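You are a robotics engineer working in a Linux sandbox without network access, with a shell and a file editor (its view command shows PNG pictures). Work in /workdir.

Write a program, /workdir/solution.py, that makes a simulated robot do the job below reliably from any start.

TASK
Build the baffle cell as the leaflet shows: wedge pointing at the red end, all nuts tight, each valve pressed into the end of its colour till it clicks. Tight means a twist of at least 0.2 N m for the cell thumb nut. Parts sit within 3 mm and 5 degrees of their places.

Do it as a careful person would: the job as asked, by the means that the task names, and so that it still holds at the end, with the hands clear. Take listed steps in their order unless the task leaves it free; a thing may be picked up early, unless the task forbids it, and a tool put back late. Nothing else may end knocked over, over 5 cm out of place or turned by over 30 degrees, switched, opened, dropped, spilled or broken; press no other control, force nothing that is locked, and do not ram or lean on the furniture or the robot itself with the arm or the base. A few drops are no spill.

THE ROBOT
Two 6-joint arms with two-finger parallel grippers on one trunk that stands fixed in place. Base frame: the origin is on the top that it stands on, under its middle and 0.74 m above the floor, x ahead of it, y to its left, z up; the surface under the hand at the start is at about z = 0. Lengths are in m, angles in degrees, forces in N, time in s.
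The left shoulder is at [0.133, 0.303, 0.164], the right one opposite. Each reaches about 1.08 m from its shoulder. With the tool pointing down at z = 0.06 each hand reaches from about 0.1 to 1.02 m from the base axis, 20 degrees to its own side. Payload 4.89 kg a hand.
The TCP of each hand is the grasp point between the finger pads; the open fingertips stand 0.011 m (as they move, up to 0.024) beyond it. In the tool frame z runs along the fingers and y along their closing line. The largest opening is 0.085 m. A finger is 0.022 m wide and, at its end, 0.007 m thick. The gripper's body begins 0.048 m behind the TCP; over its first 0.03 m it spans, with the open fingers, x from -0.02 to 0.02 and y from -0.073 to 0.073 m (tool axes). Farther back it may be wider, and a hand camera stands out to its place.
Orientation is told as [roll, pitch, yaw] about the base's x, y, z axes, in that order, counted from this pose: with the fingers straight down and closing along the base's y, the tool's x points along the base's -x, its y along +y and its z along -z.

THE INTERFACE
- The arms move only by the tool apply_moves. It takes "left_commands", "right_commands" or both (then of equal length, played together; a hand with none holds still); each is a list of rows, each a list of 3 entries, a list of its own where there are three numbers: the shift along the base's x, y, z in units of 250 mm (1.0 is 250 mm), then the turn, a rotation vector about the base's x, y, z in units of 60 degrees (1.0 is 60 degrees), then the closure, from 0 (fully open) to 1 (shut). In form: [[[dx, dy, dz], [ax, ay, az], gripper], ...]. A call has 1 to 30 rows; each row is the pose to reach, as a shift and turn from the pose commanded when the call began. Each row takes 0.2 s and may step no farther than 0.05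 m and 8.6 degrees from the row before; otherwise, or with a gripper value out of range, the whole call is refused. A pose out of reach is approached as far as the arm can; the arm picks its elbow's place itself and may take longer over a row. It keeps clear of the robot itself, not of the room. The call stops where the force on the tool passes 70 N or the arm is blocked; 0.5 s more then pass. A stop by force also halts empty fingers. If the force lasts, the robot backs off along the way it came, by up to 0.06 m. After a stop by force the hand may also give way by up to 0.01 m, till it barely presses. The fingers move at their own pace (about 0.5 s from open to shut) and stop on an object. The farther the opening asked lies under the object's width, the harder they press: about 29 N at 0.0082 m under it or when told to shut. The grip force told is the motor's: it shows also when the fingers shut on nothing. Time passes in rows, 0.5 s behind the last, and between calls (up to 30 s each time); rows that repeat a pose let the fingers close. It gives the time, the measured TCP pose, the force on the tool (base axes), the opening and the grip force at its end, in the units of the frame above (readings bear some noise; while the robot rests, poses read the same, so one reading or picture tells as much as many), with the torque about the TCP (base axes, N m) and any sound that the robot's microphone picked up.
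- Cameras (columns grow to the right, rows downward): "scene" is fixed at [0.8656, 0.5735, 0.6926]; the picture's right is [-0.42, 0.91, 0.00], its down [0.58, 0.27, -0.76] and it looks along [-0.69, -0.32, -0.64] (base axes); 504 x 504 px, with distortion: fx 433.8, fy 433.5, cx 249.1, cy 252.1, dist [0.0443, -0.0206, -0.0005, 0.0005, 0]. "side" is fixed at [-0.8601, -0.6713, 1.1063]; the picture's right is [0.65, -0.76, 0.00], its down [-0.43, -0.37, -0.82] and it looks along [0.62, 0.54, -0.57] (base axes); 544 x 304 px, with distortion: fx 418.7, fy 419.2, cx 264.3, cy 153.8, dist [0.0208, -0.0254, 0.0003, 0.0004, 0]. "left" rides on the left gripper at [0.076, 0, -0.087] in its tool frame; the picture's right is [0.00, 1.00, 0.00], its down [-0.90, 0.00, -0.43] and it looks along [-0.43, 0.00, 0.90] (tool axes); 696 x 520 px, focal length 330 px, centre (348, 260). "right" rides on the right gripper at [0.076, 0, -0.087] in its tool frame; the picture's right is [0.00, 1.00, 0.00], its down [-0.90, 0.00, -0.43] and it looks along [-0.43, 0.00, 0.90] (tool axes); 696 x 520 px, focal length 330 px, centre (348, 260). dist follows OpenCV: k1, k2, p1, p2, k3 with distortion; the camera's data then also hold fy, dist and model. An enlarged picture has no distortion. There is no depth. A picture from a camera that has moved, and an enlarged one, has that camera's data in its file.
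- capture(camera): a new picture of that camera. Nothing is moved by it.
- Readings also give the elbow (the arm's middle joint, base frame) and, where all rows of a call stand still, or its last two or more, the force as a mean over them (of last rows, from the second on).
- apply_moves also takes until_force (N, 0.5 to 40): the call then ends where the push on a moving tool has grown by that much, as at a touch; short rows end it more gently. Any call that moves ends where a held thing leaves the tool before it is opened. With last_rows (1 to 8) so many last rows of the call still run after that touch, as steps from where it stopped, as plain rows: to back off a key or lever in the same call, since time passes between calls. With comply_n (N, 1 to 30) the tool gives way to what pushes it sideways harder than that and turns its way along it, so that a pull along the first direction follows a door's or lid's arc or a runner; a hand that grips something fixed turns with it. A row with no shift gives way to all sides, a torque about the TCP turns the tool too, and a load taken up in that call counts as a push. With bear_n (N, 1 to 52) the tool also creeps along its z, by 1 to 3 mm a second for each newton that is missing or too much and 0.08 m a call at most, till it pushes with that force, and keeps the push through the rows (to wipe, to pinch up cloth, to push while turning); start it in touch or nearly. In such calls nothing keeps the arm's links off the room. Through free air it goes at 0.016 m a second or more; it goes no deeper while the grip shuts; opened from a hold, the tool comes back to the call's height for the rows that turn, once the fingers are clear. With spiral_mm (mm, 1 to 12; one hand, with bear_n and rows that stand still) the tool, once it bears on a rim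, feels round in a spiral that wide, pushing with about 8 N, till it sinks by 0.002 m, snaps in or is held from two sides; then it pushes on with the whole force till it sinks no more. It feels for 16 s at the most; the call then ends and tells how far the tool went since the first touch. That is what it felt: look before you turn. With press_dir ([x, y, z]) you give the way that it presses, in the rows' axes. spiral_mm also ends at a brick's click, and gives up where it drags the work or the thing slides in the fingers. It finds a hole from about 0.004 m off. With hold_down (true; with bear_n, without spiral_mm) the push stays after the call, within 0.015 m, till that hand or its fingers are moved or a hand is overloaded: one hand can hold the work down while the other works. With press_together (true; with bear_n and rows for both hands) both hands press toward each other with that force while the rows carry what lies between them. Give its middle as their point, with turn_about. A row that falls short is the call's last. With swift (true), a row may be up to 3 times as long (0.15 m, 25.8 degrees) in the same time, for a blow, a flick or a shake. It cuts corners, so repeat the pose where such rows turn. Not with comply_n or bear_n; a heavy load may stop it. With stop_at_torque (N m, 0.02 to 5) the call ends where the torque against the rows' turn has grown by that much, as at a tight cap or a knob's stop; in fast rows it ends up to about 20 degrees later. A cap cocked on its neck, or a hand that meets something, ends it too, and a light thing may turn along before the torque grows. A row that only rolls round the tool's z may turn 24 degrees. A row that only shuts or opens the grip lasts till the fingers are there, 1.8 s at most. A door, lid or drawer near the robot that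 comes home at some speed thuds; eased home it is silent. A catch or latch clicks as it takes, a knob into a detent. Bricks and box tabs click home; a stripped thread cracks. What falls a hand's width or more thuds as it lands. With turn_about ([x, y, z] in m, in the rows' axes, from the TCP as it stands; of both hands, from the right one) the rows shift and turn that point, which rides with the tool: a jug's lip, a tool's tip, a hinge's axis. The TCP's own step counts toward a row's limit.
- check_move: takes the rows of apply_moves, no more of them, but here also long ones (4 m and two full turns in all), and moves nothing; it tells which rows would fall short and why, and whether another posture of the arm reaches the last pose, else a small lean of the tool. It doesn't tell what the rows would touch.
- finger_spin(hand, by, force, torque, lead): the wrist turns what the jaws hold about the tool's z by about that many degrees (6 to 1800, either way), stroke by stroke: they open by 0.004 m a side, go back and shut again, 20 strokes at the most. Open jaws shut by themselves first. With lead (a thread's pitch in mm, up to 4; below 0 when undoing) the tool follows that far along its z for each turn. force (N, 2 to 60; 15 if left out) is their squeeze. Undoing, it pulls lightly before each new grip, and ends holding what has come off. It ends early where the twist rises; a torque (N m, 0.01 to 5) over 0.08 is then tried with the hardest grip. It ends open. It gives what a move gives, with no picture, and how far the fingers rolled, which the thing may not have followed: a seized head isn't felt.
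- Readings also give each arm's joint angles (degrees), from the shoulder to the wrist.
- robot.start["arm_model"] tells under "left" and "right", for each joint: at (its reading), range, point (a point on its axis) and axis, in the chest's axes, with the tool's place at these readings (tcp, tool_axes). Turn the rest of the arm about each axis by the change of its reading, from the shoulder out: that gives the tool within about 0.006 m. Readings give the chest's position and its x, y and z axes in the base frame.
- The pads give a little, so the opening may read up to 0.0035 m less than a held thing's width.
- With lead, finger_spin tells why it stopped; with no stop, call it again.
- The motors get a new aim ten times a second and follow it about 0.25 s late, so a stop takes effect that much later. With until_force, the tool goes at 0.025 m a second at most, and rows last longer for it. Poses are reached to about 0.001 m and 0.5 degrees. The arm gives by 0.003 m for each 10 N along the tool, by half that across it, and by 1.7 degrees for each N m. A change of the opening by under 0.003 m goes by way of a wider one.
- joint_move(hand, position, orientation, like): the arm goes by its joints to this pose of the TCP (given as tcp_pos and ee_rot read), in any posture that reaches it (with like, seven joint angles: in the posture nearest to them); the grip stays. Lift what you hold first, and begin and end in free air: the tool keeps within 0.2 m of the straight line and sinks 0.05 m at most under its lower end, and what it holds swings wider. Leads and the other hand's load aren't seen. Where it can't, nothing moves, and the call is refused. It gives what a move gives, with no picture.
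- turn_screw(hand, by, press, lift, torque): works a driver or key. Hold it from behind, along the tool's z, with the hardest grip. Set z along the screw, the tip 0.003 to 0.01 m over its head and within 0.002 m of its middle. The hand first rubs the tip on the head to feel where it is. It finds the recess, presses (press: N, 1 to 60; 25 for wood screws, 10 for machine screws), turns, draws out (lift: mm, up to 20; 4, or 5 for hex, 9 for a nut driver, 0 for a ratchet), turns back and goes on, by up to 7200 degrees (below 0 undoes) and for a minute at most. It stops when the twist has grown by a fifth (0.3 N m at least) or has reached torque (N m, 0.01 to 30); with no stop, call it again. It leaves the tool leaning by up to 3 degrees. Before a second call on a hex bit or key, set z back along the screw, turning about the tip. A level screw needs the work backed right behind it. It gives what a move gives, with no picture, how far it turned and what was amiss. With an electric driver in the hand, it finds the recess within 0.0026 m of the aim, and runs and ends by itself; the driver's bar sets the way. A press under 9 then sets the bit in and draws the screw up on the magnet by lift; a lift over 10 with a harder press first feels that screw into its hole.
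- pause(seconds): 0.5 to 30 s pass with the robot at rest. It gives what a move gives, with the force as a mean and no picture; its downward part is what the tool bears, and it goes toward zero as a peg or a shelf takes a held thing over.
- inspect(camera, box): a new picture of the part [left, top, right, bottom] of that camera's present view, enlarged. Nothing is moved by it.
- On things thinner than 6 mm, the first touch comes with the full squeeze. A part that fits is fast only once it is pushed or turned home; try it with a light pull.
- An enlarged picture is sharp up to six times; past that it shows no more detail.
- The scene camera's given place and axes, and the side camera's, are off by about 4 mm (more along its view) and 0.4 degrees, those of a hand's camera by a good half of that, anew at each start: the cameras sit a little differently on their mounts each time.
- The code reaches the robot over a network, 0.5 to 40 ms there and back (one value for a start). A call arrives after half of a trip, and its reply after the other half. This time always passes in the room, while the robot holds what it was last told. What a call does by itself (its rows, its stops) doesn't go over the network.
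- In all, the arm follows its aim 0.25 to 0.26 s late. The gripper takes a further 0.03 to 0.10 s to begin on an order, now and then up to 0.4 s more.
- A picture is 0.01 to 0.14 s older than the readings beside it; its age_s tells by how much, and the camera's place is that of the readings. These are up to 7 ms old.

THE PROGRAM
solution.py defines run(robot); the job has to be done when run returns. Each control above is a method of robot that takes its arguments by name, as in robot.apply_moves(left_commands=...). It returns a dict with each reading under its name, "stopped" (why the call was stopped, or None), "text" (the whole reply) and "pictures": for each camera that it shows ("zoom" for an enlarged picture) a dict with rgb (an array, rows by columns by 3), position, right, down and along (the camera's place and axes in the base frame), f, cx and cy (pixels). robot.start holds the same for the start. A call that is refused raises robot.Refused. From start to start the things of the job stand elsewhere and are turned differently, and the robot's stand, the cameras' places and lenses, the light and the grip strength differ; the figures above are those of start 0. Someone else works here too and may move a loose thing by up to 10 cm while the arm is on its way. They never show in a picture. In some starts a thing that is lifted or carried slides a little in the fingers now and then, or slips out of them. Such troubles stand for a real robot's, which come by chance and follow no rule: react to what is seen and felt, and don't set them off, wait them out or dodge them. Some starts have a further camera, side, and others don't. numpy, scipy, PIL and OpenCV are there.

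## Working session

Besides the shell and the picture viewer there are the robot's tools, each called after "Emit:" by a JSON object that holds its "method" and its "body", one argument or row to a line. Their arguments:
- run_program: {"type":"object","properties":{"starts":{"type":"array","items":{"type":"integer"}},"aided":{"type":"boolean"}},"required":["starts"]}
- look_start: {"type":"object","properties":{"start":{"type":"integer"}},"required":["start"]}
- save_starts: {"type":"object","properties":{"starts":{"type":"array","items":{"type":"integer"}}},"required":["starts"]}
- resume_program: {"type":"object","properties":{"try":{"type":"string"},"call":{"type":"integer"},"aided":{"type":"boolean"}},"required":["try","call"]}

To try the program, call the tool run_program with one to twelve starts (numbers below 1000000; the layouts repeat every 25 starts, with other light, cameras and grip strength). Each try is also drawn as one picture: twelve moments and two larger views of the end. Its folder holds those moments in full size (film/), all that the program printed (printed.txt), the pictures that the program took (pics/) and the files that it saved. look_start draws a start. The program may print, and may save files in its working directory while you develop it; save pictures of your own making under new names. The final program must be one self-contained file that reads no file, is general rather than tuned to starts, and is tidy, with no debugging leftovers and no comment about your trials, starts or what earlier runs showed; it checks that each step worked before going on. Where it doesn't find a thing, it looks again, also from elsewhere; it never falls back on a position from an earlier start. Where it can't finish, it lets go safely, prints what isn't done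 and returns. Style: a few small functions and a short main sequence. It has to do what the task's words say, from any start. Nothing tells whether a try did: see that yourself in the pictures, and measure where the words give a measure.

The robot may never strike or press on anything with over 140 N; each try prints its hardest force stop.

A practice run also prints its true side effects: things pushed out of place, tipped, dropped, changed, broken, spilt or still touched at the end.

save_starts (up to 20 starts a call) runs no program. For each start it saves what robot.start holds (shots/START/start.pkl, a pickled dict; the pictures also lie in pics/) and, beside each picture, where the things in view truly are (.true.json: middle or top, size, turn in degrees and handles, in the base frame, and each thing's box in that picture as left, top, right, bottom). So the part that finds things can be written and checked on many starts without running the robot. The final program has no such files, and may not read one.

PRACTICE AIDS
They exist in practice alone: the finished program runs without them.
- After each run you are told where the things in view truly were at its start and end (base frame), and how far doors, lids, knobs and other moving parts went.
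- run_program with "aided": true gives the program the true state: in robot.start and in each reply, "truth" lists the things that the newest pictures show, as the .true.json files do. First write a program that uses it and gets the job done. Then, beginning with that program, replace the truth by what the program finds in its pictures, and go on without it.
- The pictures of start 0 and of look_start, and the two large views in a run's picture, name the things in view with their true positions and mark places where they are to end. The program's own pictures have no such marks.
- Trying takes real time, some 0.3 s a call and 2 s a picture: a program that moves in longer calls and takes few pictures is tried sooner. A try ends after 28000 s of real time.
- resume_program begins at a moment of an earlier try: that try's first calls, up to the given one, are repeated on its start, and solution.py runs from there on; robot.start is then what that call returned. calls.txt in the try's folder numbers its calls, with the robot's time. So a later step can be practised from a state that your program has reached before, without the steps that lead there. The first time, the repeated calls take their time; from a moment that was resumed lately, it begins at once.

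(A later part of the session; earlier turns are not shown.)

```bash
cd /workdir; ls -la . src dev runs; wc -l src/*.py dev/*.py; nproc; free -g
```

```text
.:
total 36
drwxr-xr-x  8 agent agent 4096 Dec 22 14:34 .
drwxr-xr-x 22 root  root  4096 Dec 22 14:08 ..
drwxr-xr-x  3 agent agent 4096 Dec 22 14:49 dev
drwxr-xr-x  2 agent agent 4096 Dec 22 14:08 pics
drwxr-xr-x 12 agent agent 4096 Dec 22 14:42 runs
drwxr-xr-x 27 agent agent 4096 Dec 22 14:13 shots
-rw-r--r--  1 agent agent 1845 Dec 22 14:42 solution.py
drwxr-xr-x  2 agent agent 4096 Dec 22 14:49 src
drwxr-xr-x  3 agent agent 4096 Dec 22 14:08 start0

dev:
total 92644
drwxr-xr-x 3 agent agent     4096 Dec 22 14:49 .
drwxr-xr-x 8 agent agent     4096 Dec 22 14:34 ..
drwxr-xr-x 2 agent agent     4096 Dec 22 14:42 __pycache__
-rw-r--r-- 1 agent agent  1620689 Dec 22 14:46 a.png
-rw-r--r-- 1 agent agent   680935 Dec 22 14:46 b.png
-rw-r--r-- 1 agent agent  2015264 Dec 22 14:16 c.png
-rw-r--r-- 1 agent agent      781 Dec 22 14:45 cal3.pkl
-rw-r--r-- 1 agent agent     1888 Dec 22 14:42 ex.py
-rw-r--r-- 1 agent agent     1585 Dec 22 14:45 g1.py
-rw-r--r-- 1 agent agent     2262 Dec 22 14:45 g2.py
-rw-r--r-- 1 agent agent     1343 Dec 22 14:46 g3.py
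-rw-r--r-- 1 agent agent 52174077 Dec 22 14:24 geo.pkl
-rw-r--r-- 1 agent agent 29353867 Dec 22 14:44 geo2.pkl
-rw-r--r-- 1 agent agent  3263494 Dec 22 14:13 m_scene0.png
-rw-r--r-- 1 agent agent  3272349 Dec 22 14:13 m_scene1.png
-rw-r--r-- 1 agent agent  2422503 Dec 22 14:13 m_scene2.png
-rw-r--r-- 1 agent agent      628 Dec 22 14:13 mont.py
-rw-r--r-- 1 agent agent      645 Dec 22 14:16 tile.py
-rw-r--r-- 1 agent agent     2679 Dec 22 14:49 vis.py
-rw-r--r-- 1 agent agent     1340 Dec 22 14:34 vis0.py

runs:
total 48
drwxr-xr-x 12 agent agent 4096 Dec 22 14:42 .
drwxr-xr-x  8 agent agent 4096 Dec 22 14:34 ..
drwxr-xr-x  4 agent agent 4096 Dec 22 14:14 003_start0
drwxr-xr-x  4 agent agent 4096 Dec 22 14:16 004_start0
drwxr-xr-x  4 agent agent 4096 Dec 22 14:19 005_start0
drwxr-xr-x  4 agent agent 4096 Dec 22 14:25 006_start3
drwxr-xr-x  4 agent agent 4096 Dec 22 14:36 007_start3
drwxr-xr-x  4 agent agent 4096 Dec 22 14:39 008_start14
drwxr-xr-x  4 agent agent 4096 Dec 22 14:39 008_start18
drwxr-xr-x  4 agent agent 4096 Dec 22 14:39 008_start3
drwxr-xr-x  4 agent agent 4096 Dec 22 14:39 008_start6
drwxr-xr-x  4 agent agent 4096 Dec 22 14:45 009_start3

src:
total 40
drwxr-xr-x 2 agent agent 4096 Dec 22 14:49 .
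drwxr-xr-x 8 agent agent 4096 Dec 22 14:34 ..
-rw-r--r-- 1 agent agent 1596 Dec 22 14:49 10_geometry.py
-rw-r--r-- 1 agent agent 3838 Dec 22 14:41 20_shapes.py
-rw-r--r-- 1 agent agent 3470 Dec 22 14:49 25_parts.py
-rw-r--r-- 1 agent agent 6307 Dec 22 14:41 30_vision.py
-rw-r--r-- 1 agent agent 3417 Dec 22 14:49 40_body.py
-rw-r--r-- 1 agent agent 5147 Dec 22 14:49 50_arm.py
   61 src/10_geometry.py
   89 src/20_shapes.py
   58 src/25_parts.py
  130 src/30_vision.py
   64 src/40_body.py
  110 src/50_arm.py
   36 dev/ex.py
   18 dev/g1.py
   23 dev/g2.py
   20 dev/g3.py
   14 dev/mont.py
   13 dev/tile.py
   42 dev/vis.py
   25 dev/vis0.py
  703 total
2
               total        used        free      shared  buff/cache   available
Mem:               3           0           3           0           0           3
Swap:              0           0           0
```

```bash
cd /workdir; cat src/10_geometry.py src/20_shapes.py src/25_parts.py
```

```text
"""Builds the baffle cell: baffles, spacer strips, window, thumb nuts, valves."""
import functools
import itertools
from dataclasses import dataclass, field

import cv2
import numpy as np
from scipy.spatial.distance import cdist
from scipy.spatial.transform import Rotation

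MM = 0.001
UP = np.array([0.0, 0.0, 1.0])


# ---------------------------------------------------------------- poses

def shift(x=0.0, y=0.0, z=0.0):
    pose = np.eye(4)
    pose[:3, 3] = x, y, z
    return pose


def turn(x=0.0, y=0.0, z=0.0):
    """The pose of a rotation vector in degrees."""
    pose = np.eye(4)
    pose[:3, :3] = cv2.Rodrigues(np.radians([x, y, z]))[0]
    return pose


def inverse(pose):
    return np.linalg.inv(pose)


def apply(pose, points):
    return points @ pose[:3, :3].T + pose[:3, 3]


def unit(vectors):
    return vectors / (np.linalg.norm(vectors, axis=-1, keepdims=True) + 1e-12)


def difference(start, end):
    """Shift and rotation vector (degrees) from one pose to another, in base axes."""
    rotation = Rotation.from_matrix(end[:3, :3] @ start[:3, :3].T)
    return end[:3, 3] - start[:3, 3], rotation.as_rotvec(degrees=True)


def moved(pose, offset, rotation=(0, 0, 0)):
    """A pose shifted, and turned about its own origin, in base axes."""
    result = turn(*rotation) @ pose
    result[:3, 3] = pose[:3, 3] + offset
    return result


def gap(first, second):
    """Distance and angle between two poses."""
    return tuple(np.linalg.norm(part) for part in difference(first, second))


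def tilt(pose):
    return np.degrees(np.arccos(np.clip(pose[2, 2], -1, 1)))
# ---------------------------------------------------------------- shapes (sizes in mm)

def outline(corners, z):
    return np.c_[corners, np.full(len(corners), z)] * MM


def oblong(length, width, z, x=0, y=0):
    return outline(np.array([[-1, -1], [1, -1], [1, 1], [-1, 1]]) * [length / 2, width / 2] + [x, y], z)


def circle(diameter, z, x=0, y=0, corners=24):
    angles = np.arange(corners) * 2 * np.pi / corners
    return outline(np.c_[np.cos(angles), np.sin(angles)] * diameter / 2 + [x, y], z)


def sample_edges(starts, ends, faces, other_faces):
    """Rows of [point, direction, normal of one face, normal of the other] along straight edges."""
    rows = []
    for start, end, face, other in np.stack(np.broadcast_arrays(starts, ends, faces, other_faces), 1):
        length = np.linalg.norm(end - start)
        count = int(np.ceil(min(length / (1.7 * MM), 8 + length / (6.1 * MM))))
        rows += [np.r_[start + (end - start) * (i + 0.5) / count, unit(end - start), face, other]
                 for i in range(count)]
    return np.array(rows)


class Solid:
    """A convex body between two outlines. With a tone, its silhouette is looked for in pictures."""

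    def __init__(self, low, high, tone=None):
        self.tone, self.corners = tone, np.vstack([low, high])
        low_next, high_next = np.roll(low, -1, 0), np.roll(high, -1, 0)
        axis = unit(np.cross(low[1] - low[0], low[2] - low[1]))
        sides = unit(np.cross(low_next - low, high - low))
        self.normals = np.vstack([sides, axis, -axis])
        self.offsets = np.sum(self.normals * np.vstack([low, high[0], low[0]]), 1)
        self.edges = np.vstack([sample_edges(low, low_next, sides, -axis),
                                sample_edges(high, high_next, sides, axis),
                                sample_edges(low, high, sides, np.roll(sides, 1, 0))])

    def distance(self, points):
        return (points @ self.normals.T - self.offsets).max(-1)

    def hides(self, points, eye):
        """Which points lie behind this body as seen from the eye."""
        height = points @ self.normals.T - self.offsets + 0.2 * MM
        slope = (eye - points) @ self.normals.T + 1e-15
        enters = np.where(slope < 0, -height / slope, 0).max(1)
        leaves = np.where(slope > 0, -height / slope, 1).min(1)
        return enters < leaves


class Rim:
    """The rim of a hole in a top face; the tone is that of the inside."""

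    def __init__(self, corners, tone):
        following = np.roll(corners, -1, 0)
        outward = unit(np.cross(following - corners, UP))
        self.tone = tone
        self.edges = sample_edges(corners, following, 0.01 * outward + UP, 0.01 * outward - UP)


def box(length, width, bottom, top, x=0, y=0, tone=None):
    return Solid(oblong(length, width, bottom, x, y), oblong(length, width, top, x, y), tone)


def rod(diameter, bottom, top, x=0, y=0, tone=None):
    return Solid(circle(diameter, bottom, x, y), circle(diameter, top, x, y), tone)


def slab(corners, top, tone=None):
    return Solid(outline(corners, 0), outline(corners, top), tone)


class Shape:
    def __init__(self, solids, rims=()):
        self.solids = solids
        self.corners = np.vstack([solid.corners for solid in solids])
        shown = [feature for feature in [*solids, *rims] if feature.tone]
        self.edges = np.vstack([np.zeros((0, 12))] + [feature.edges for feature in shown])
        self.tones = np.array([feature.tone for feature in shown for _ in feature.edges])

    def distance(self, pose, points):
        local = apply(inverse(pose), points)
        return np.min([solid.distance(local) for solid in self.solids], 0)

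    def hides(self, pose, points, eye):
        back = inverse(pose)
        return np.any([solid.hides(apply(back, points), apply(back, eye)) for solid in self.solids], 0)
# ---------------------------------------------------------------- the parts, as the leaflet draws them
# The cell's x runs from the red end to the blue end. Each part's origin is on its underside.

STUDS = [(x, y) for x in (-78, 78) for y in (-33, 33)]
PLATE_TOP, KEY_TOP, PORT_TOP, STUD_TOP = 13, 19, 35, 51
ALL_ROUND = range(0, 360, 15)


@dataclass(frozen=True, eq=False)
class Kind:
    name: str
    shape: Shape
    tone: str                 # what it is found by
    patch: list               # outlines that have that tone from above
    alike: tuple = (0, 180)   # turns that leave it looking the same
    grips: tuple = ()         # (place along x in mm, turn of the closing line from y, width in mm)
    tips: float = 2           # height of the fingertips over its underside while held, mm


def valve_kind(colour):
    sideways = turn(x=-90)
    spout = Solid(apply(sideways, circle(6.4, 7.7, y=-29)), apply(sideways, circle(6.4, 20.3, y=-29)), "edge")
    shape = Shape([rod(20.6, 43.7, 56.5, tone=colour), box(15.4, 15.4, 20, 39, tone="edge"), spout,
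                   rod(18, 13, 19), rod(10, 0, 13)])
    return Kind(f"{colour} valve", shape, colour, [circle(22, 52)], (0,),
                tuple((0, angle, 21) for angle in ALL_ROUND), 43)


def baffle_kind(name, tone, corners, alike, grips):
    shape = Shape([slab(corners, 10, tone)], [Rim(oblong(11, 4.9, 10), "edge")])
    return Kind(name, shape, tone, [outline(corners, 7)], alike, grips)


CELL = Kind("cell base", Shape(
    [box(280, 100, 0, PLATE_TOP),
     box(38.5, 87.5, PLATE_TOP, 31, x=-120.1, tone="red"), rod(18.6, 31, PORT_TOP, x=-120.1, tone="green"),
     box(38.5, 87.5, PLATE_TOP, 31, x=120.1, tone="blue"), rod(18.6, 31, PORT_TOP, x=120.1, tone="yellow"),
     *[rod(7.8, PLATE_TOP, STUD_TOP - 0.7, x, y) for x, y in STUDS]]),
    "red", [oblong(38, 88, 28, x=-120)], (0,))
WEDGE = baffle_kind("wedge baffle", "yellow", [(-16.8, 0), (-2.9, -12.9), (11.9, -12.9), (11.9, 12.9), (-2.9, 12.9)],
                    (0,), ((4, 0, 26),))
DIAMOND = baffle_kind("diamond baffle", "green", [(-17.7, 0), (0, -14.8), (17.7, 0), (0, 14.8)],
                      (0, 180), ((0, 39.8, 23), (0, -39.8, 23)))
BAR = baffle_kind("bar baffle", "orange", [(-8.8, -15.8), (8.8, -15.8), (8.8, 15.8), (-8.8, 15.8)],
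                  (0, 180), ((0, 90, 18), (0, 0, 32)))
STRIP = Kind("spacer strip",
             Shape([box(198, 21.5, 0, 10, tone="dark")], [Rim(circle(9.4, 10, x), "edge") for x in (-78, 78)]),
             "dark", [oblong(198, 22, 7)], grips=tuple((x, 0, 22) for x in (-27, 27, -55, 55, -85, 85)), tips=2.5)
WINDOW = Kind("window", Shape(
    [box(198, 88, 0, 4), rod(21.8, 4, 29.5), *[rod(12, 4, 12.5, x, y) for x, y in STUDS]],
    [Rim(circle(21.8, 29.5), "light"), *[Rim(circle(8.8, 12.5, x, y), "dark") for x, y in STUDS]]),
    "dark", [circle(9, 12, x, y) for x, y in STUDS], grips=tuple((0, angle, 22) for angle in ALL_ROUND), tips=10)
NUT = Kind("thumb nut", Shape([rod(27, 5.5, 14.3, tone="yellow"), rod(16, 0, 5.5)], [Rim(circle(8.7, 15), "edge")]),
           "yellow", [circle(27, 11)], tuple(ALL_ROUND), tuple((0, angle, 27) for angle in ALL_ROUND), 4)
RED_VALVE, BLUE_VALVE = valve_kind("red"), valve_kind("blue")
STAND = Kind("fitting stand", Shape([box(110, 40, 0, 20)]), "grey", [oblong(110, 40, 20)])
LEAFLET = Kind("leaflet", Shape([Solid(oblong(195, 420, 0, x=97.5), oblong(10, 420, 268, x=140))]),
               "grey", [oblong(40, 420, 0, x=20)], (0,))
```

```bash
cd /workdir; cat src/30_vision.py src/40_body.py src/50_arm.py
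```

```text
# ---------------------------------------------------------------- fitting shapes to pictures

COLOUR_TONES = {"red": (1, -1, 0), "blue": (-1, 0, 1), "green": (-1, 1, 0),
                "yellow": (0.5, 0.5, -1), "orange": (1, 0, -1)}
EDGE_STEP = 0.05                                   # the least change of tone that counts as an edge


def tone_image(rgb, tone):
    """How much each pixel is of a tone. Colours are told apart from shading."""
    rgb = rgb.astype(np.float32)
    if tone in COLOUR_TONES:
        return rgb @ np.float32(COLOUR_TONES[tone]) / (rgb.sum(-1) + 30)
    return np.log(rgb.mean(-1) + 40) * (-0.5 if tone == "dark" else 0.5)


class View:
    """A picture with the pose of its camera, and the things known to stand in its way."""

    def __init__(self, picture, pose, screens=()):
        self.picture, self.pose, self.screens = picture, pose, list(screens)
        self.rgb = cv2.GaussianBlur(picture["rgb"].astype(np.float32), (0, 0), 0.8)
        self.images = {}

    def pixels(self, points):
        local = apply(inverse(self.pose), points)
        centre = np.array([self.picture["cx"], self.picture["cy"]]) - 0.5
        return local[..., :2] / np.maximum(local[..., 2:], 1e-3) * self.picture["f"] + centre

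    def shows(self, points):
        pixels, eye = self.pixels(points), self.pose[:3, 3]
        shown = ((pixels > 3) & (pixels < np.array(self.rgb.shape[1::-1]) - 4)).all(1)
        for shape, pose in self.screens:
            shown[shown] = ~shape.hides(pose, points[shown], eye)
        return shown

    def sample(self, points, tone=None):
        if tone not in self.images:
            self.images[tone] = tone_image(self.rgb, tone) if tone else self.rgb
        pixels = self.pixels(points).astype(np.float32)
        return cv2.remap(self.images[tone], pixels[..., 0], pixels[..., 1], cv2.INTER_LINEAR,
                         borderMode=cv2.BORDER_REPLICATE)


def silhouette(shape, pose, view):
    """The visible edge points of a shape: places, directions, outward normals and tones."""
    eye = view.pose[:3, 3]
    points = apply(pose, shape.edges[:, :3])
    along, face, other = (shape.edges[:, i:i + 3] @ pose[:3, :3].T for i in (3, 6, 9))
    rays = unit(eye - points)
    keep = (np.sum(face * rays, 1) > 0) != (np.sum(other * rays, 1) > 0)
    keep[keep] = view.shows(points[keep])
    keep[keep] = ~shape.hides(pose, points[keep], eye)
    outward = unit(np.cross(along, rays))
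    outward *= np.sign(np.sum(outward * (face + other), 1))[:, None]
    return points[keep], along[keep], outward[keep], shape.tones[keep]


def find_edges(view, points, along, outward, tones, reach):
    """For each edge point: how far outward the picture has its edge, and how clear that is (0 to 1)."""
    if not len(points):
        return np.zeros(0), np.zeros(0)
    pixel = np.linalg.norm(points - view.pose[:3, 3], axis=1).mean() / view.picture["f"]
    step = max(0.7 * pixel, reach / 14)
    count = int(np.ceil(reach / step)) + 1
    steps = np.arange(-count - 2, count + 3) * step
    drops = np.zeros((len(points), 2 * count + 1))
    for tone in set(tones):
        rows = tones == tone
        line = points[rows, None] + outward[rows, None] * steps[:, None]
        profile = np.mean([view.sample(line + along[rows, None] * side * MM, tone)
                           for side in (-0.5, 0, 0.5)], 0)
        drop = (profile[:, :-4] + profile[:, 1:-3] - profile[:, 3:-1] - profile[:, 4:]) / 2
        drops[rows] = np.abs(drop) if tone == "edge" else drop
    steps = steps[2:-2]
    peaks = (drops[:, 1:-1] >= drops[:, :-2]) & (drops[:, 1:-1] > drops[:, 2:])
    merit = np.sqrt(np.maximum(drops, 0)) * np.exp(-0.5 * (steps / max(reach, 2 * step)) ** 2)
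    best = np.argmax(merit[:, 1:-1] * peaks, 1) + 1
    rows = np.arange(len(points))
    before, peak, after = (drops[rows, best + i] for i in (-1, 0, 1))
    fraction = np.clip((after - before) / (2 * (2 * peak - before - after) + 1e-9), -0.5, 0.5)
    return steps[best] + fraction * step, np.clip(peak / EDGE_STEP - 0.3, 0, 1) * peaks[rows, best - 1]


def twist_rows(points, outward, origin):
    """How far edges move outward (mm) for each mm of shift and each degree of turn about the origin."""
    return np.c_[outward, np.cross(points - origin, outward) * np.radians(1) / MM]


def solve_robustly(rows, offsets, weights, spread, drift, tolerance):
    """Least squares that ignores stray edges; the sum of drift and result is held to its spread."""
    stiffness = 1 / np.maximum(spread, 1e-4) ** 2
    change = np.zeros(rows.shape[1])
    for scale in tolerance * np.array([4, 2, 1, 1]):
        trust = weights / (1 + ((offsets - rows @ change) / scale) ** 2) ** 2
        weighted = rows.T * trust
        change = np.linalg.solve(weighted @ rows + np.diag(stiffness), weighted @ offsets - stiffness * drift)
    return change


def narrowing(reach):
    """Search widths from the first reach down to the last."""
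    return [*np.geomspace(reach, 0.8 * MM, max(2, int(2.5 * np.log2(reach / (0.5 * MM))))), 0.8 * MM]


def match(shape, pose, views, within=0.45 * MM):
    """The share of a shape's visible edges that the pictures show where they should be."""
    hits = []
    for view in views:
        offsets, clarity = find_edges(view, *silhouette(shape, pose, view), 3 * within)
        hits.append(clarity * (np.abs(offsets) < within))
    hits = np.concatenate(hits)
    return hits.sum() / max(len(hits), 20)


def fit(shape, pose, views, spread, reach):
    """Move a shape onto its edges. spread: how free it is along (mm) and about (degrees) each axis."""
    drift = np.zeros(6)
    for width in narrowing(reach):
        rows, offsets, weights = [], [], []
        for view in views:
            points, along, outward, tones = silhouette(shape, pose, view)
            offset, clarity = find_edges(view, points, along, outward, tones, width)
            rows.append(twist_rows(points, outward, pose[:3, 3]))
            offsets.append(offset / MM)
            weights.append(clarity)
        change = solve_robustly(np.vstack(rows), np.concatenate(offsets), np.concatenate(weights),
                                np.array(spread, float), drift, width / MM / 2)
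        drift += change
        pose = moved(pose, change[:3] * MM, change[3:])
    return pose
# ---------------------------------------------------------------- the robot's own body

DOWN = np.diag([-1.0, 1, -1, 1])                   # the tool's axes with the fingers straight down
CAMERA = shift(0.0757, 0, -0.0872) @ turn(y=-25.5) @ turn(z=90)
FULL_OPENING = 0.085
UPPER_ARM, FOREARM, SHOULDER_ASIDE, WRIST_ASIDE, WRIST_AHEAD, HAND = 0.425, 0.392, 0.138, 0.134, 0.1, 0.242
LINK_RADII = np.repeat([0.072, 0.066, 0.056, 0.06, 0.046, 0.048, 0.048, 0.044], 6)
TRUNK = Shape([rod(100, 0, 90), box(190, 56, 85, 112, x=-20), Solid(circle(32, 110), circle(32, 900, x=-210))])


def fingertip_reach(opening):
    """How far the fingertips stand beyond the TCP."""
    return 0.0243 - 2.7 * (opening - 0.015) ** 2


@functools.cache
def hand_shape(opening):
    """The gripper in the tool frame, for an opening in whole mm. The camera comes last."""
    tip, inner = fingertip_reach(opening * MM) / MM, opening / 2
    fingers = [solid for side in (-1, 1) for solid in (
        box(22, 7.5, tip - 20, tip, y=side * (inner + 3.75)),
        box(22, 15, tip - 38, tip - 20, y=side * (inner + 7.5)),
        box(36, 30, -48, tip - 38, y=side * (inner + 14)))]
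    return Shape([*fingers, box(40, 110 + 0.43 * opening, -90, -48), box(96, 76, -142, -80, x=-10),
                  box(42, 34, -120, -80, x=85)])


@functools.cache
def skin(shape):
    """Points spread over the edges of a shape, about 5 mm apart."""
    points = np.vstack([shape.corners] + [solid.edges[:, :3] for solid in shape.solids])
    return points[np.unique(np.round(points / (5 * MM)), axis=0, return_index=True)[1]]


class Posture:
    """Where an arm's links lie for a tool pose, with the elbow up. side: 1 right arm, -1 left."""

    def __init__(self, foot, side, pose):
        fingers = pose[:3, 2]
        wrist = pose[:3, 3] - HAND * fingers
        out = wrist - foot
        self.radius = np.hypot(out[0], out[1])
        heading = np.arctan2(out[1], out[0]) - side * np.arcsin(min(1, WRIST_ASIDE / self.radius))
        ahead = np.array([np.cos(heading), np.sin(heading), 0])
        aside = side * np.array([-ahead[1], ahead[0], 0])
        self.neck = side * unit(np.cross(fingers, aside))
        self.roll = np.degrees(np.arctan2(self.neck @ pose[:3, 1], -self.neck @ pose[:3, 0]))
        knuckle = wrist - WRIST_AHEAD * self.neck
        forearm_end = knuckle - WRIST_ASIDE * aside
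        span = np.linalg.norm(forearm_end - foot)
        cosine = (UPPER_ARM ** 2 + span ** 2 - FOREARM ** 2) / (2 * UPPER_ARM * span)
        rise = np.arctan2((forearm_end - foot)[2], (forearm_end - foot) @ ahead) + np.arccos(np.clip(cosine, -1, 1))
        elbow = foot + UPPER_ARM * (np.cos(rise) * ahead + np.sin(rise) * UP)
        joints = np.array([foot * [1, 1, 0.2], foot, foot + SHOULDER_ASIDE * aside, elbow + SHOULDER_ASIDE * aside,
                           elbow, forearm_end, knuckle, wrist, wrist + 0.13 * fingers])
        shares = np.linspace(0, 1, 6)[:, None]
        self.balls = (joints[:-1, None] * (1 - shares) + joints[1:, None] * shares).reshape(-1, 3)
        self.possible = (self.radius > WRIST_ASIDE + 0.04 and 0.165 < span < 0.8 and abs(self.roll) < 168
                         and abs(heading) < 2.6 and abs(fingers @ aside) < 0.85 and self.neck @ ahead > 0)


def ball_gaps(points, balls, radii):
    """How far each point is from the nearest of some balls."""
    return (cdist(points, balls) - radii).min(1)
# ---------------------------------------------------------------- driving an arm

class Setback(Exception):
    """A step did not go as it should."""


def between(start, end, share):
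    offset, rotation = difference(start, end)
    return moved(start, offset * share, rotation * share)


def in_steps(start, poses, length, angle):
    """The straight ways through some poses, cut into steps no longer than a length and an angle."""
    steps = []
    for first, second in zip([start, *poses], poses):
        count = int(max(np.divide(gap(first, second), (length, angle)))) + 1
        steps += [between(first, second, (i + 1) / count) for i in range(count)]
    return steps


def camera_pose(picture):
    pose = shift(*picture["position"])
    pose[:3, :3] = Rotation.from_matrix(np.c_[picture["right"], picture["down"], picture["along"]]).as_matrix()
    return pose


class Arm:
    """One arm with its gripper and camera. Its poses are told in the frame of its camera's readings."""

    def __init__(self, robot, name):
        self.robot, self.name, self.side = robot, name, 1 if name == "right" else -1
        self.foot = np.add(robot.start["chest position"], robot.start["arm_model"][name]["point"][0])
        self.mount = np.eye(4)                     # how the camera truly sits, from where it is said to
        self.calibrated = False
        self.bias = np.zeros(3)                    # from the TCP's reading to what the camera's reading implies
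        self.closure = 0.0
        self.read(robot.start)

    def read(self, reply):
        self.reply = reply
        self.width = reply[f"{self.name}_grip_width"]
        self.pose = shift(*(reply[f"{self.name}_tcp_pos"] + self.bias))
        self.pose[:3, :3] = Rotation.from_euler("xyz", reply[f"{self.name}_ee_rot"], degrees=True).as_matrix()
        self.pose = self.pose @ DOWN
        return reply

    def posture(self, pose):
        return Posture(self.foot, self.side, pose)

    def rows(self, poses):
        rows, last = [], np.zeros(3)
        for pose in poses:
            offset, rotation = difference(self.pose, pose)
            last = min(rotation, rotation - 360 * unit(rotation), key=lambda r: np.linalg.norm(r - last))
            rows.append([(offset / 0.25).tolist(), (last / 60).tolist(), float(self.closure)])
        return {f"{self.name}_commands": rows}

    def play(self, poses, **options):
        """One call through some poses; tells why it was stopped, if it was."""
        return self.read(self.robot.apply_moves(**self.rows(poses), **options))["stopped"]

    def reaches(self, poses):
        """Ask the robot whether it can follow some poses from where it stands."""
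        poses = poses if len(poses) <= 30 else [poses[i] for i in np.linspace(0, len(poses) - 1, 30).astype(int)]
        try:
            return "fall short" not in self.robot.check_move(**self.rows(poses))["text"]
        except self.robot.Refused:
            return False

    def follow(self, poses, step=0.04):
        """Move through free air and come to rest."""
        steps = in_steps(self.pose, poses, step, 7.5)
        steps += steps[-1:] * 4
        for first in range(0, len(steps), 30):
            stopped = self.play(steps[first:first + 30])
            if stopped:
                raise Setback(f"the {self.name} arm {stopped}")
        if gap(self.pose, poses[-1])[0] > 0.008:
            raise Setback(f"the {self.name} arm fell short")

    def feel(self, target, force, step=0.004):
        """Move slowly toward a pose; tells whether a touch ended the move."""
        return bool(self.play(in_steps(self.pose, [target], step, 3)[:30], until_force=force))

    def set_opening(self, opening):
        self.closure = float(np.clip(1 - opening / FULL_OPENING, 0, 1))
        self.play([self.pose] * 2)

    def view_at(self, pose, picture=None, screens=()):
        """What the camera sees with the tool at a pose; without a picture, only its field of view."""
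        picture = picture or self.robot.start["pictures"][self.name]
        hand = Shape(hand_shape(round(self.width / MM)).solids[:-1])
        return View(picture, pose @ CAMERA @ self.mount, [(hand, pose), *screens])

    def photograph(self, points=None, screens=()):
        """A picture from where the arm rests: the whole field, or enlarged round some points."""
        if points is None:
            picture = self.robot.capture(camera=self.name)["pictures"][self.name]
        else:
            field = self.view_at(self.pose)
            size = np.array(field.rgb.shape[1::-1])
            pixels = np.clip(field.pixels(points), 0, size)
            half = size * np.clip((np.ptp(pixels, axis=0) / size).max() / 2 + 0.02, 1 / 11, 0.5)
            middle = np.clip((pixels.min(0) + pixels.max(0)) / 2, half, size - half)
            window = np.r_[middle - half, middle + half].astype(int).tolist()
            picture = self.robot.inspect(camera=self.name, box=window)["pictures"]["zoom"]
        pose = camera_pose(picture) @ inverse(CAMERA)
        self.bias += pose[:3, 3] - self.pose[:3, 3]
        self.pose = pose
        return self.view_at(pose, picture, screens)
```

```bash
cd /workdir; cat dev/vis.py dev/tile.py dev/ex.py; cat shots/0/pics/000_scene.true.json | head -c 5000
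```

```text
import pickle,glob,json,sys,os
for f in sorted(glob.glob('/workdir/src/[1-8]*.py')): exec(compile(open(f).read(),f,'exec'))
from tile import tile
np.set_printoptions(precision=3,suppress=True,linewidth=170)
def campose(p):
    T=np.eye(4); R=np.c_[p['right'],p['down'],p['along']]
    T[:3,:3]=Rotation.from_matrix(R).as_matrix(); T[:3,3]=p['position']; return T
def draw(view,items,im=None):
    im=np.ascontiguousarray(view.picture['rgb'][:,:,::-1]).copy() if im is None else im
    for shape,pose in items:
        s=silhouette(shape,pose,view); o,c=find_edges(view,*s,1.35*MM)
        for (u,v),ok in zip(view.pixels(s[0]),c*(abs(o)<0.45*MM)):
            cv2.circle(im,(int(round(u*8)),int(round(v*8))),10,(0,255,0) if ok>0.5 else (255,0,255),-1,cv2.LINE_AA,3)
    return im
def ortho(view,pose,z,hx,hy,res):
    xs=np.arange(-hx,hx,res)+res/2; ys=-(np.arange(-hy,hy,res)+res/2)
    X,Y=np.meshgrid(xs,ys); P=np.stack([X,Y,np.full(X.shape,z)],-1)*MM
    return np.clip(view.sample(apply(pose,P)),0,255).astype(np.uint8)[:,:,::-1].copy()
def joint(make,theta,pose,pics,mount,spread_pose,spread_mount,reach,tspread=3):
    """fit shape parameters, pose and mount"""
    keys=list(theta); drift=np.zeros(12+len(keys)); views=[View(p,None) for p in pics]
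    for w in narrowing(reach)+[0.8*MM]*2:
        sh=make(**theta); D=[]
        for k in keys:
            for e in (0.002,-0.002):
                s2=make(**{**theta,k:theta[k]+e})
                if s2.edges.shape==sh.edges.shape: break
            D.append((s2.edges[:,:3]-sh.edges[:,:3])/e/MM)
        R,O,W=[],[],[]
        for v in views:
            v.pose=campose(v.picture)@mount
            tones=sh.tones; sh.tones=np.arange(len(tones)); p,a,o,idx=silhouette(sh,pose,v); sh.tones=tones
            off,c=find_edges(v,p,a,o,tones[idx],w)
            b=inverse(v.pose)
            R.append(np.c_[twist_rows(p,o,pose[:3,3]),-twist_rows(apply(b,p),o@b[:3,:3].T,0),np.array([np.sum(d[idx]@pose[:3,:3].T*o,1) for d in D]).T.reshape(len(p),len(D))]); O.append(off/MM); W.append(c)
        R,O,W=np.vstack(R),np.concatenate(O),np.concatenate(W)
        ch=solve_robustly(R,O,W,np.r_[spread_pose,spread_mount,[tspread]*len(keys)],drift,w/MM/2); drift+=ch
        pose=moved(pose,ch[:3]*MM,ch[3:6]); mount=mount@moved(np.eye(4),ch[6:9]*MM,ch[9:12])
        theta={k:theta[k]+d for k,d in zip(keys,ch[12:])}
    print('mad',np.median(abs(O[W>.5])).round(3),'pose',pose[:3,3]*1000,difference(np.eye(4),pose)[1],'mount',mount[:3,3]*1000,difference(np.eye(4),mount)[1],'match',np.array([match(sh,pose,[v]) for v in views]).round(2))
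    print({k:round(float(v),2) for k,v in theta.items()})
    return theta,pose,mount,views
import cv2,numpy as np,sys
def tile(files,out,cols=2,flip=False,scale=1.0):
    ims=[cv2.imread(f) if isinstance(f,str) else f for f in files]
    if flip: ims=[i[::-1,::-1] for i in ims]
    h=max(i.shape[0] for i in ims); w=max(i.shape[1] for i in ims)
    rows=(len(ims)+cols-1)//cols
    m=np.zeros((rows*h,cols*w,3),np.uint8)
    for k,i in enumerate(ims):
        m[k//cols*h:k//cols*h+i.shape[0],k%cols*w:k%cols*w+i.shape[1]]=i
    if scale!=1: m=cv2.resize(m,None,fx=scale,fy=scale,interpolation=cv2.INTER_AREA)
    cv2.imwrite(out,m)
if __name__=='__main__':
    tile(sys.argv[4:],sys.argv[1],int(sys.argv[2]),scale=float(sys.argv[3]))
import numpy as np, cv2, pickle, time
from scipy.spatial.transform import Rotation as Rot
def pose(r, hand):
    return np.array(r[hand+'_tcp_pos']), Rot.from_euler('xyz', r[hand+'_ee_rot'], degrees=True)
class X:
    def __init__(s, robot):
        s.robot=robot; s.r=robot.start; s.g={'left':0.,'right':0.}; s.saved=[]
    def go(s, hand, p, rpy, g=None, settle=5, **kw):
        if g is not None: s.g[hand]=g
        p0, R0 = pose(s.r, hand)
        R1 = Rot.from_euler('xyz', rpy, degrees=True) if not isinstance(rpy,Rot) else rpy
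        d = np.array(p)-p0
        rv = (R1*R0.inv()).as_rotvec(degrees=True)
        n = int(max(np.linalg.norm(d)/0.04, np.linalg.norm(rv)/7.5, 1))+1
        rows = [[list(d*(i+1)/n/0.25), list(rv*(i+1)/n/60), s.g[hand]] for i in range(n)]
        rows += [rows[-1]]*settle
        s.r = s.robot.apply_moves(**{hand+'_commands': rows[:30]}, **kw)
        if s.r['stopped']: print('STOP', hand, s.r['stopped'], s.r[hand+'_tcp_pos'])
        return s.r
    def cam(s, hand):
        p,R=pose(s.r,hand); R=R.as_matrix()@np.diag([-1,1,-1.])
        return p+R@[.076,0,-.087], R@[0,1,0], R@[-.9029,0,-.4299], R@[-.4299,0,.9029]
    def zoom(s, hand, P, h, tag):
        pos,ri,dn,al=s.cam(hand)
        d=np.array(P)-pos; z=d@al
        u=348+330*(d@ri)/z; v=260+330*(d@dn)/z; hw=min(h/z*330,348); hh=hw*520/696
        u=np.clip(u,hw,696-hw); v=np.clip(v,hh,520-hh)
        box=[int(u-hw),int(v-hh),int(u+hw),int(v+hh)]
        pic=s.robot.inspect(camera=hand, box=box)['pictures']['zoom']
        s.keep(pic,hand,tag)
    def full(s,hand,tag):
        s.keep(s.robot.capture(camera=hand)['pictures'][hand],hand,tag)
    def keep(s,pic,hand,tag):
        s.saved.append(dict(pic,tag=tag,hand=hand,read={k:v for k,v in s.r.items() if k not in('pictures','text','truth')}))
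    def dump(s,name):
        pickle.dump(s.saved,open('/workdir/dev/'+name,'wb'))
{"time_s": 0.0, "things": [{"name": "baffle cell base", "centre": [0.309, 0.298, 0.026], "size": [0.28, 0.1, 0.051], "yaw": -91.0, "tilt": 0, "foot_top_z": [0.0, 0.051], "box": [175, 268, 313, 351]}, {"name": "yellow wedge baffle", "centre": [0.088, 0.097, 0.005], "size": [0.029, 0.026, 0.01], "yaw": 162.0, "tilt": 0, "foot_top_z": [0.0, 0.01], "box": [207, 223, 218, 232]}, {"name": "green diamond baffle", "centre": [0.128, 0.189, 0.005], "size": [0.036, 0.03, 0.01], "yaw": 12.0, "tilt": 0, "foot_top_z": [0.0, 0.01], "box": [230, 241, 241, 252]}, {"name": "orange bar baffle", "centre": [0.03, 0.122, 0.005], "size": [0.018, 0.032, 0.01], "yaw": 52.0, "tilt": 0, "foot_top_z": [0.0, 0.01], "box": [223, 215, 236, 223]}, {"name": "black spacer strip", "centre": [0.194, 0.406, 0.005], "size": [0.198, 0.022, 0.01], "yaw": -97.0, "tilt": 0, "foot_top_z": [0.0, 0.01], "box": [268, 270, 353, 312]}, {"name": "black spacer strip", "centre": [0.203, 0.574, 0.005], "size": [0.198, 0.022, 0.01], "yaw": 11.0, "tilt": 0, "foot_top_z": [0.0, 0.01], "box": [377, 283, 391, 358]}, {"name": "clear cell window", "centre": [0.411, 0.589, 0.015], "size": [0.198, 0.088, 0.03], "yaw": -82.0, "tilt": 0, "foot_top_z": [0.0, 0.03], "box": [307, 366, 430, 444]}, {"name": "cell thumb nut", "centre": [0.189, 0.165, 0.008], "size": [0.027, 0.027, 0.015], "yaw": -82.0, "tilt": 0, "foot_top_z": [0.0, 0.015], "box": [210, 252, 221, 262]}, {"name": "cell thumb nut", "centre": [0.369, 0.124, 0.008], "size": [0.027, 0.027, 0.015], "yaw": -74.0, "tilt": 0, "foot_top_z": [0.0, 0.015], "box": [152, 295, 165, 306]}, {"name": "cell thumb nut", "centre": [0.182, -0.085, 0.008], "size": [0.027, 0.027, 0.015], "yaw": 137.0, "tilt": 0, "foot_top_z":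 [0.0, 0.015], "box": [127, 224, 138, 234]}, {"name": "cell thumb nut", "centre": [0.25, 0.014, 0.008], "size": [0.027, 0.027, 0.015], "yaw": -106.0, "tilt": 0, "foot_top_z": [0.0, 0.015], "box": [143, 250, 155, 259]}, {"name": "red cell valve", "centre": [0.419, 0.259, 0.029], "size": [0.021, 0.031, 0.058], "yaw": -87.0, "tilt": 0, "foot_top_z": [0.0, 0.058], "box": [195, 318, 208, 342]}, {"name": "blue cell valve", "centre": [0.424, 0.404, 0.037], "size": [0.021, 0.031, 0.058], "yaw": -92.0, "tilt": 0, "foot_top_z": [0.008, 0.066], "box": [264, 343, 276, 366]}, {"name": "fitting stand", "centre": [0.418, 0.374, 0.01], "size": [0.11, 0.04, 0.02], "yaw": -92.0, "tilt": 0, "foot_top_z": [0.0, 0.02], "box": [224, 338, 286, 382]}, {"name": "leaflet", "centre": [0.601, 0.201, 0.133], "size": [0.42, 0.193, 0.265], "yaw": -95.0, "tilt": 0, "foot_top_z": [0.0, 0.265], "box": [-8, 290, 252, 509]}, {"name": "baffle logbook", "centre": [0.595, 0.68, 0.007], "size": [0.15, 0.21, 0.014], "yaw": -86.0, "tilt": 0, "foot_top_z": [0.0, 0.014], "box": [350, 446, 465, 509]}]}
```

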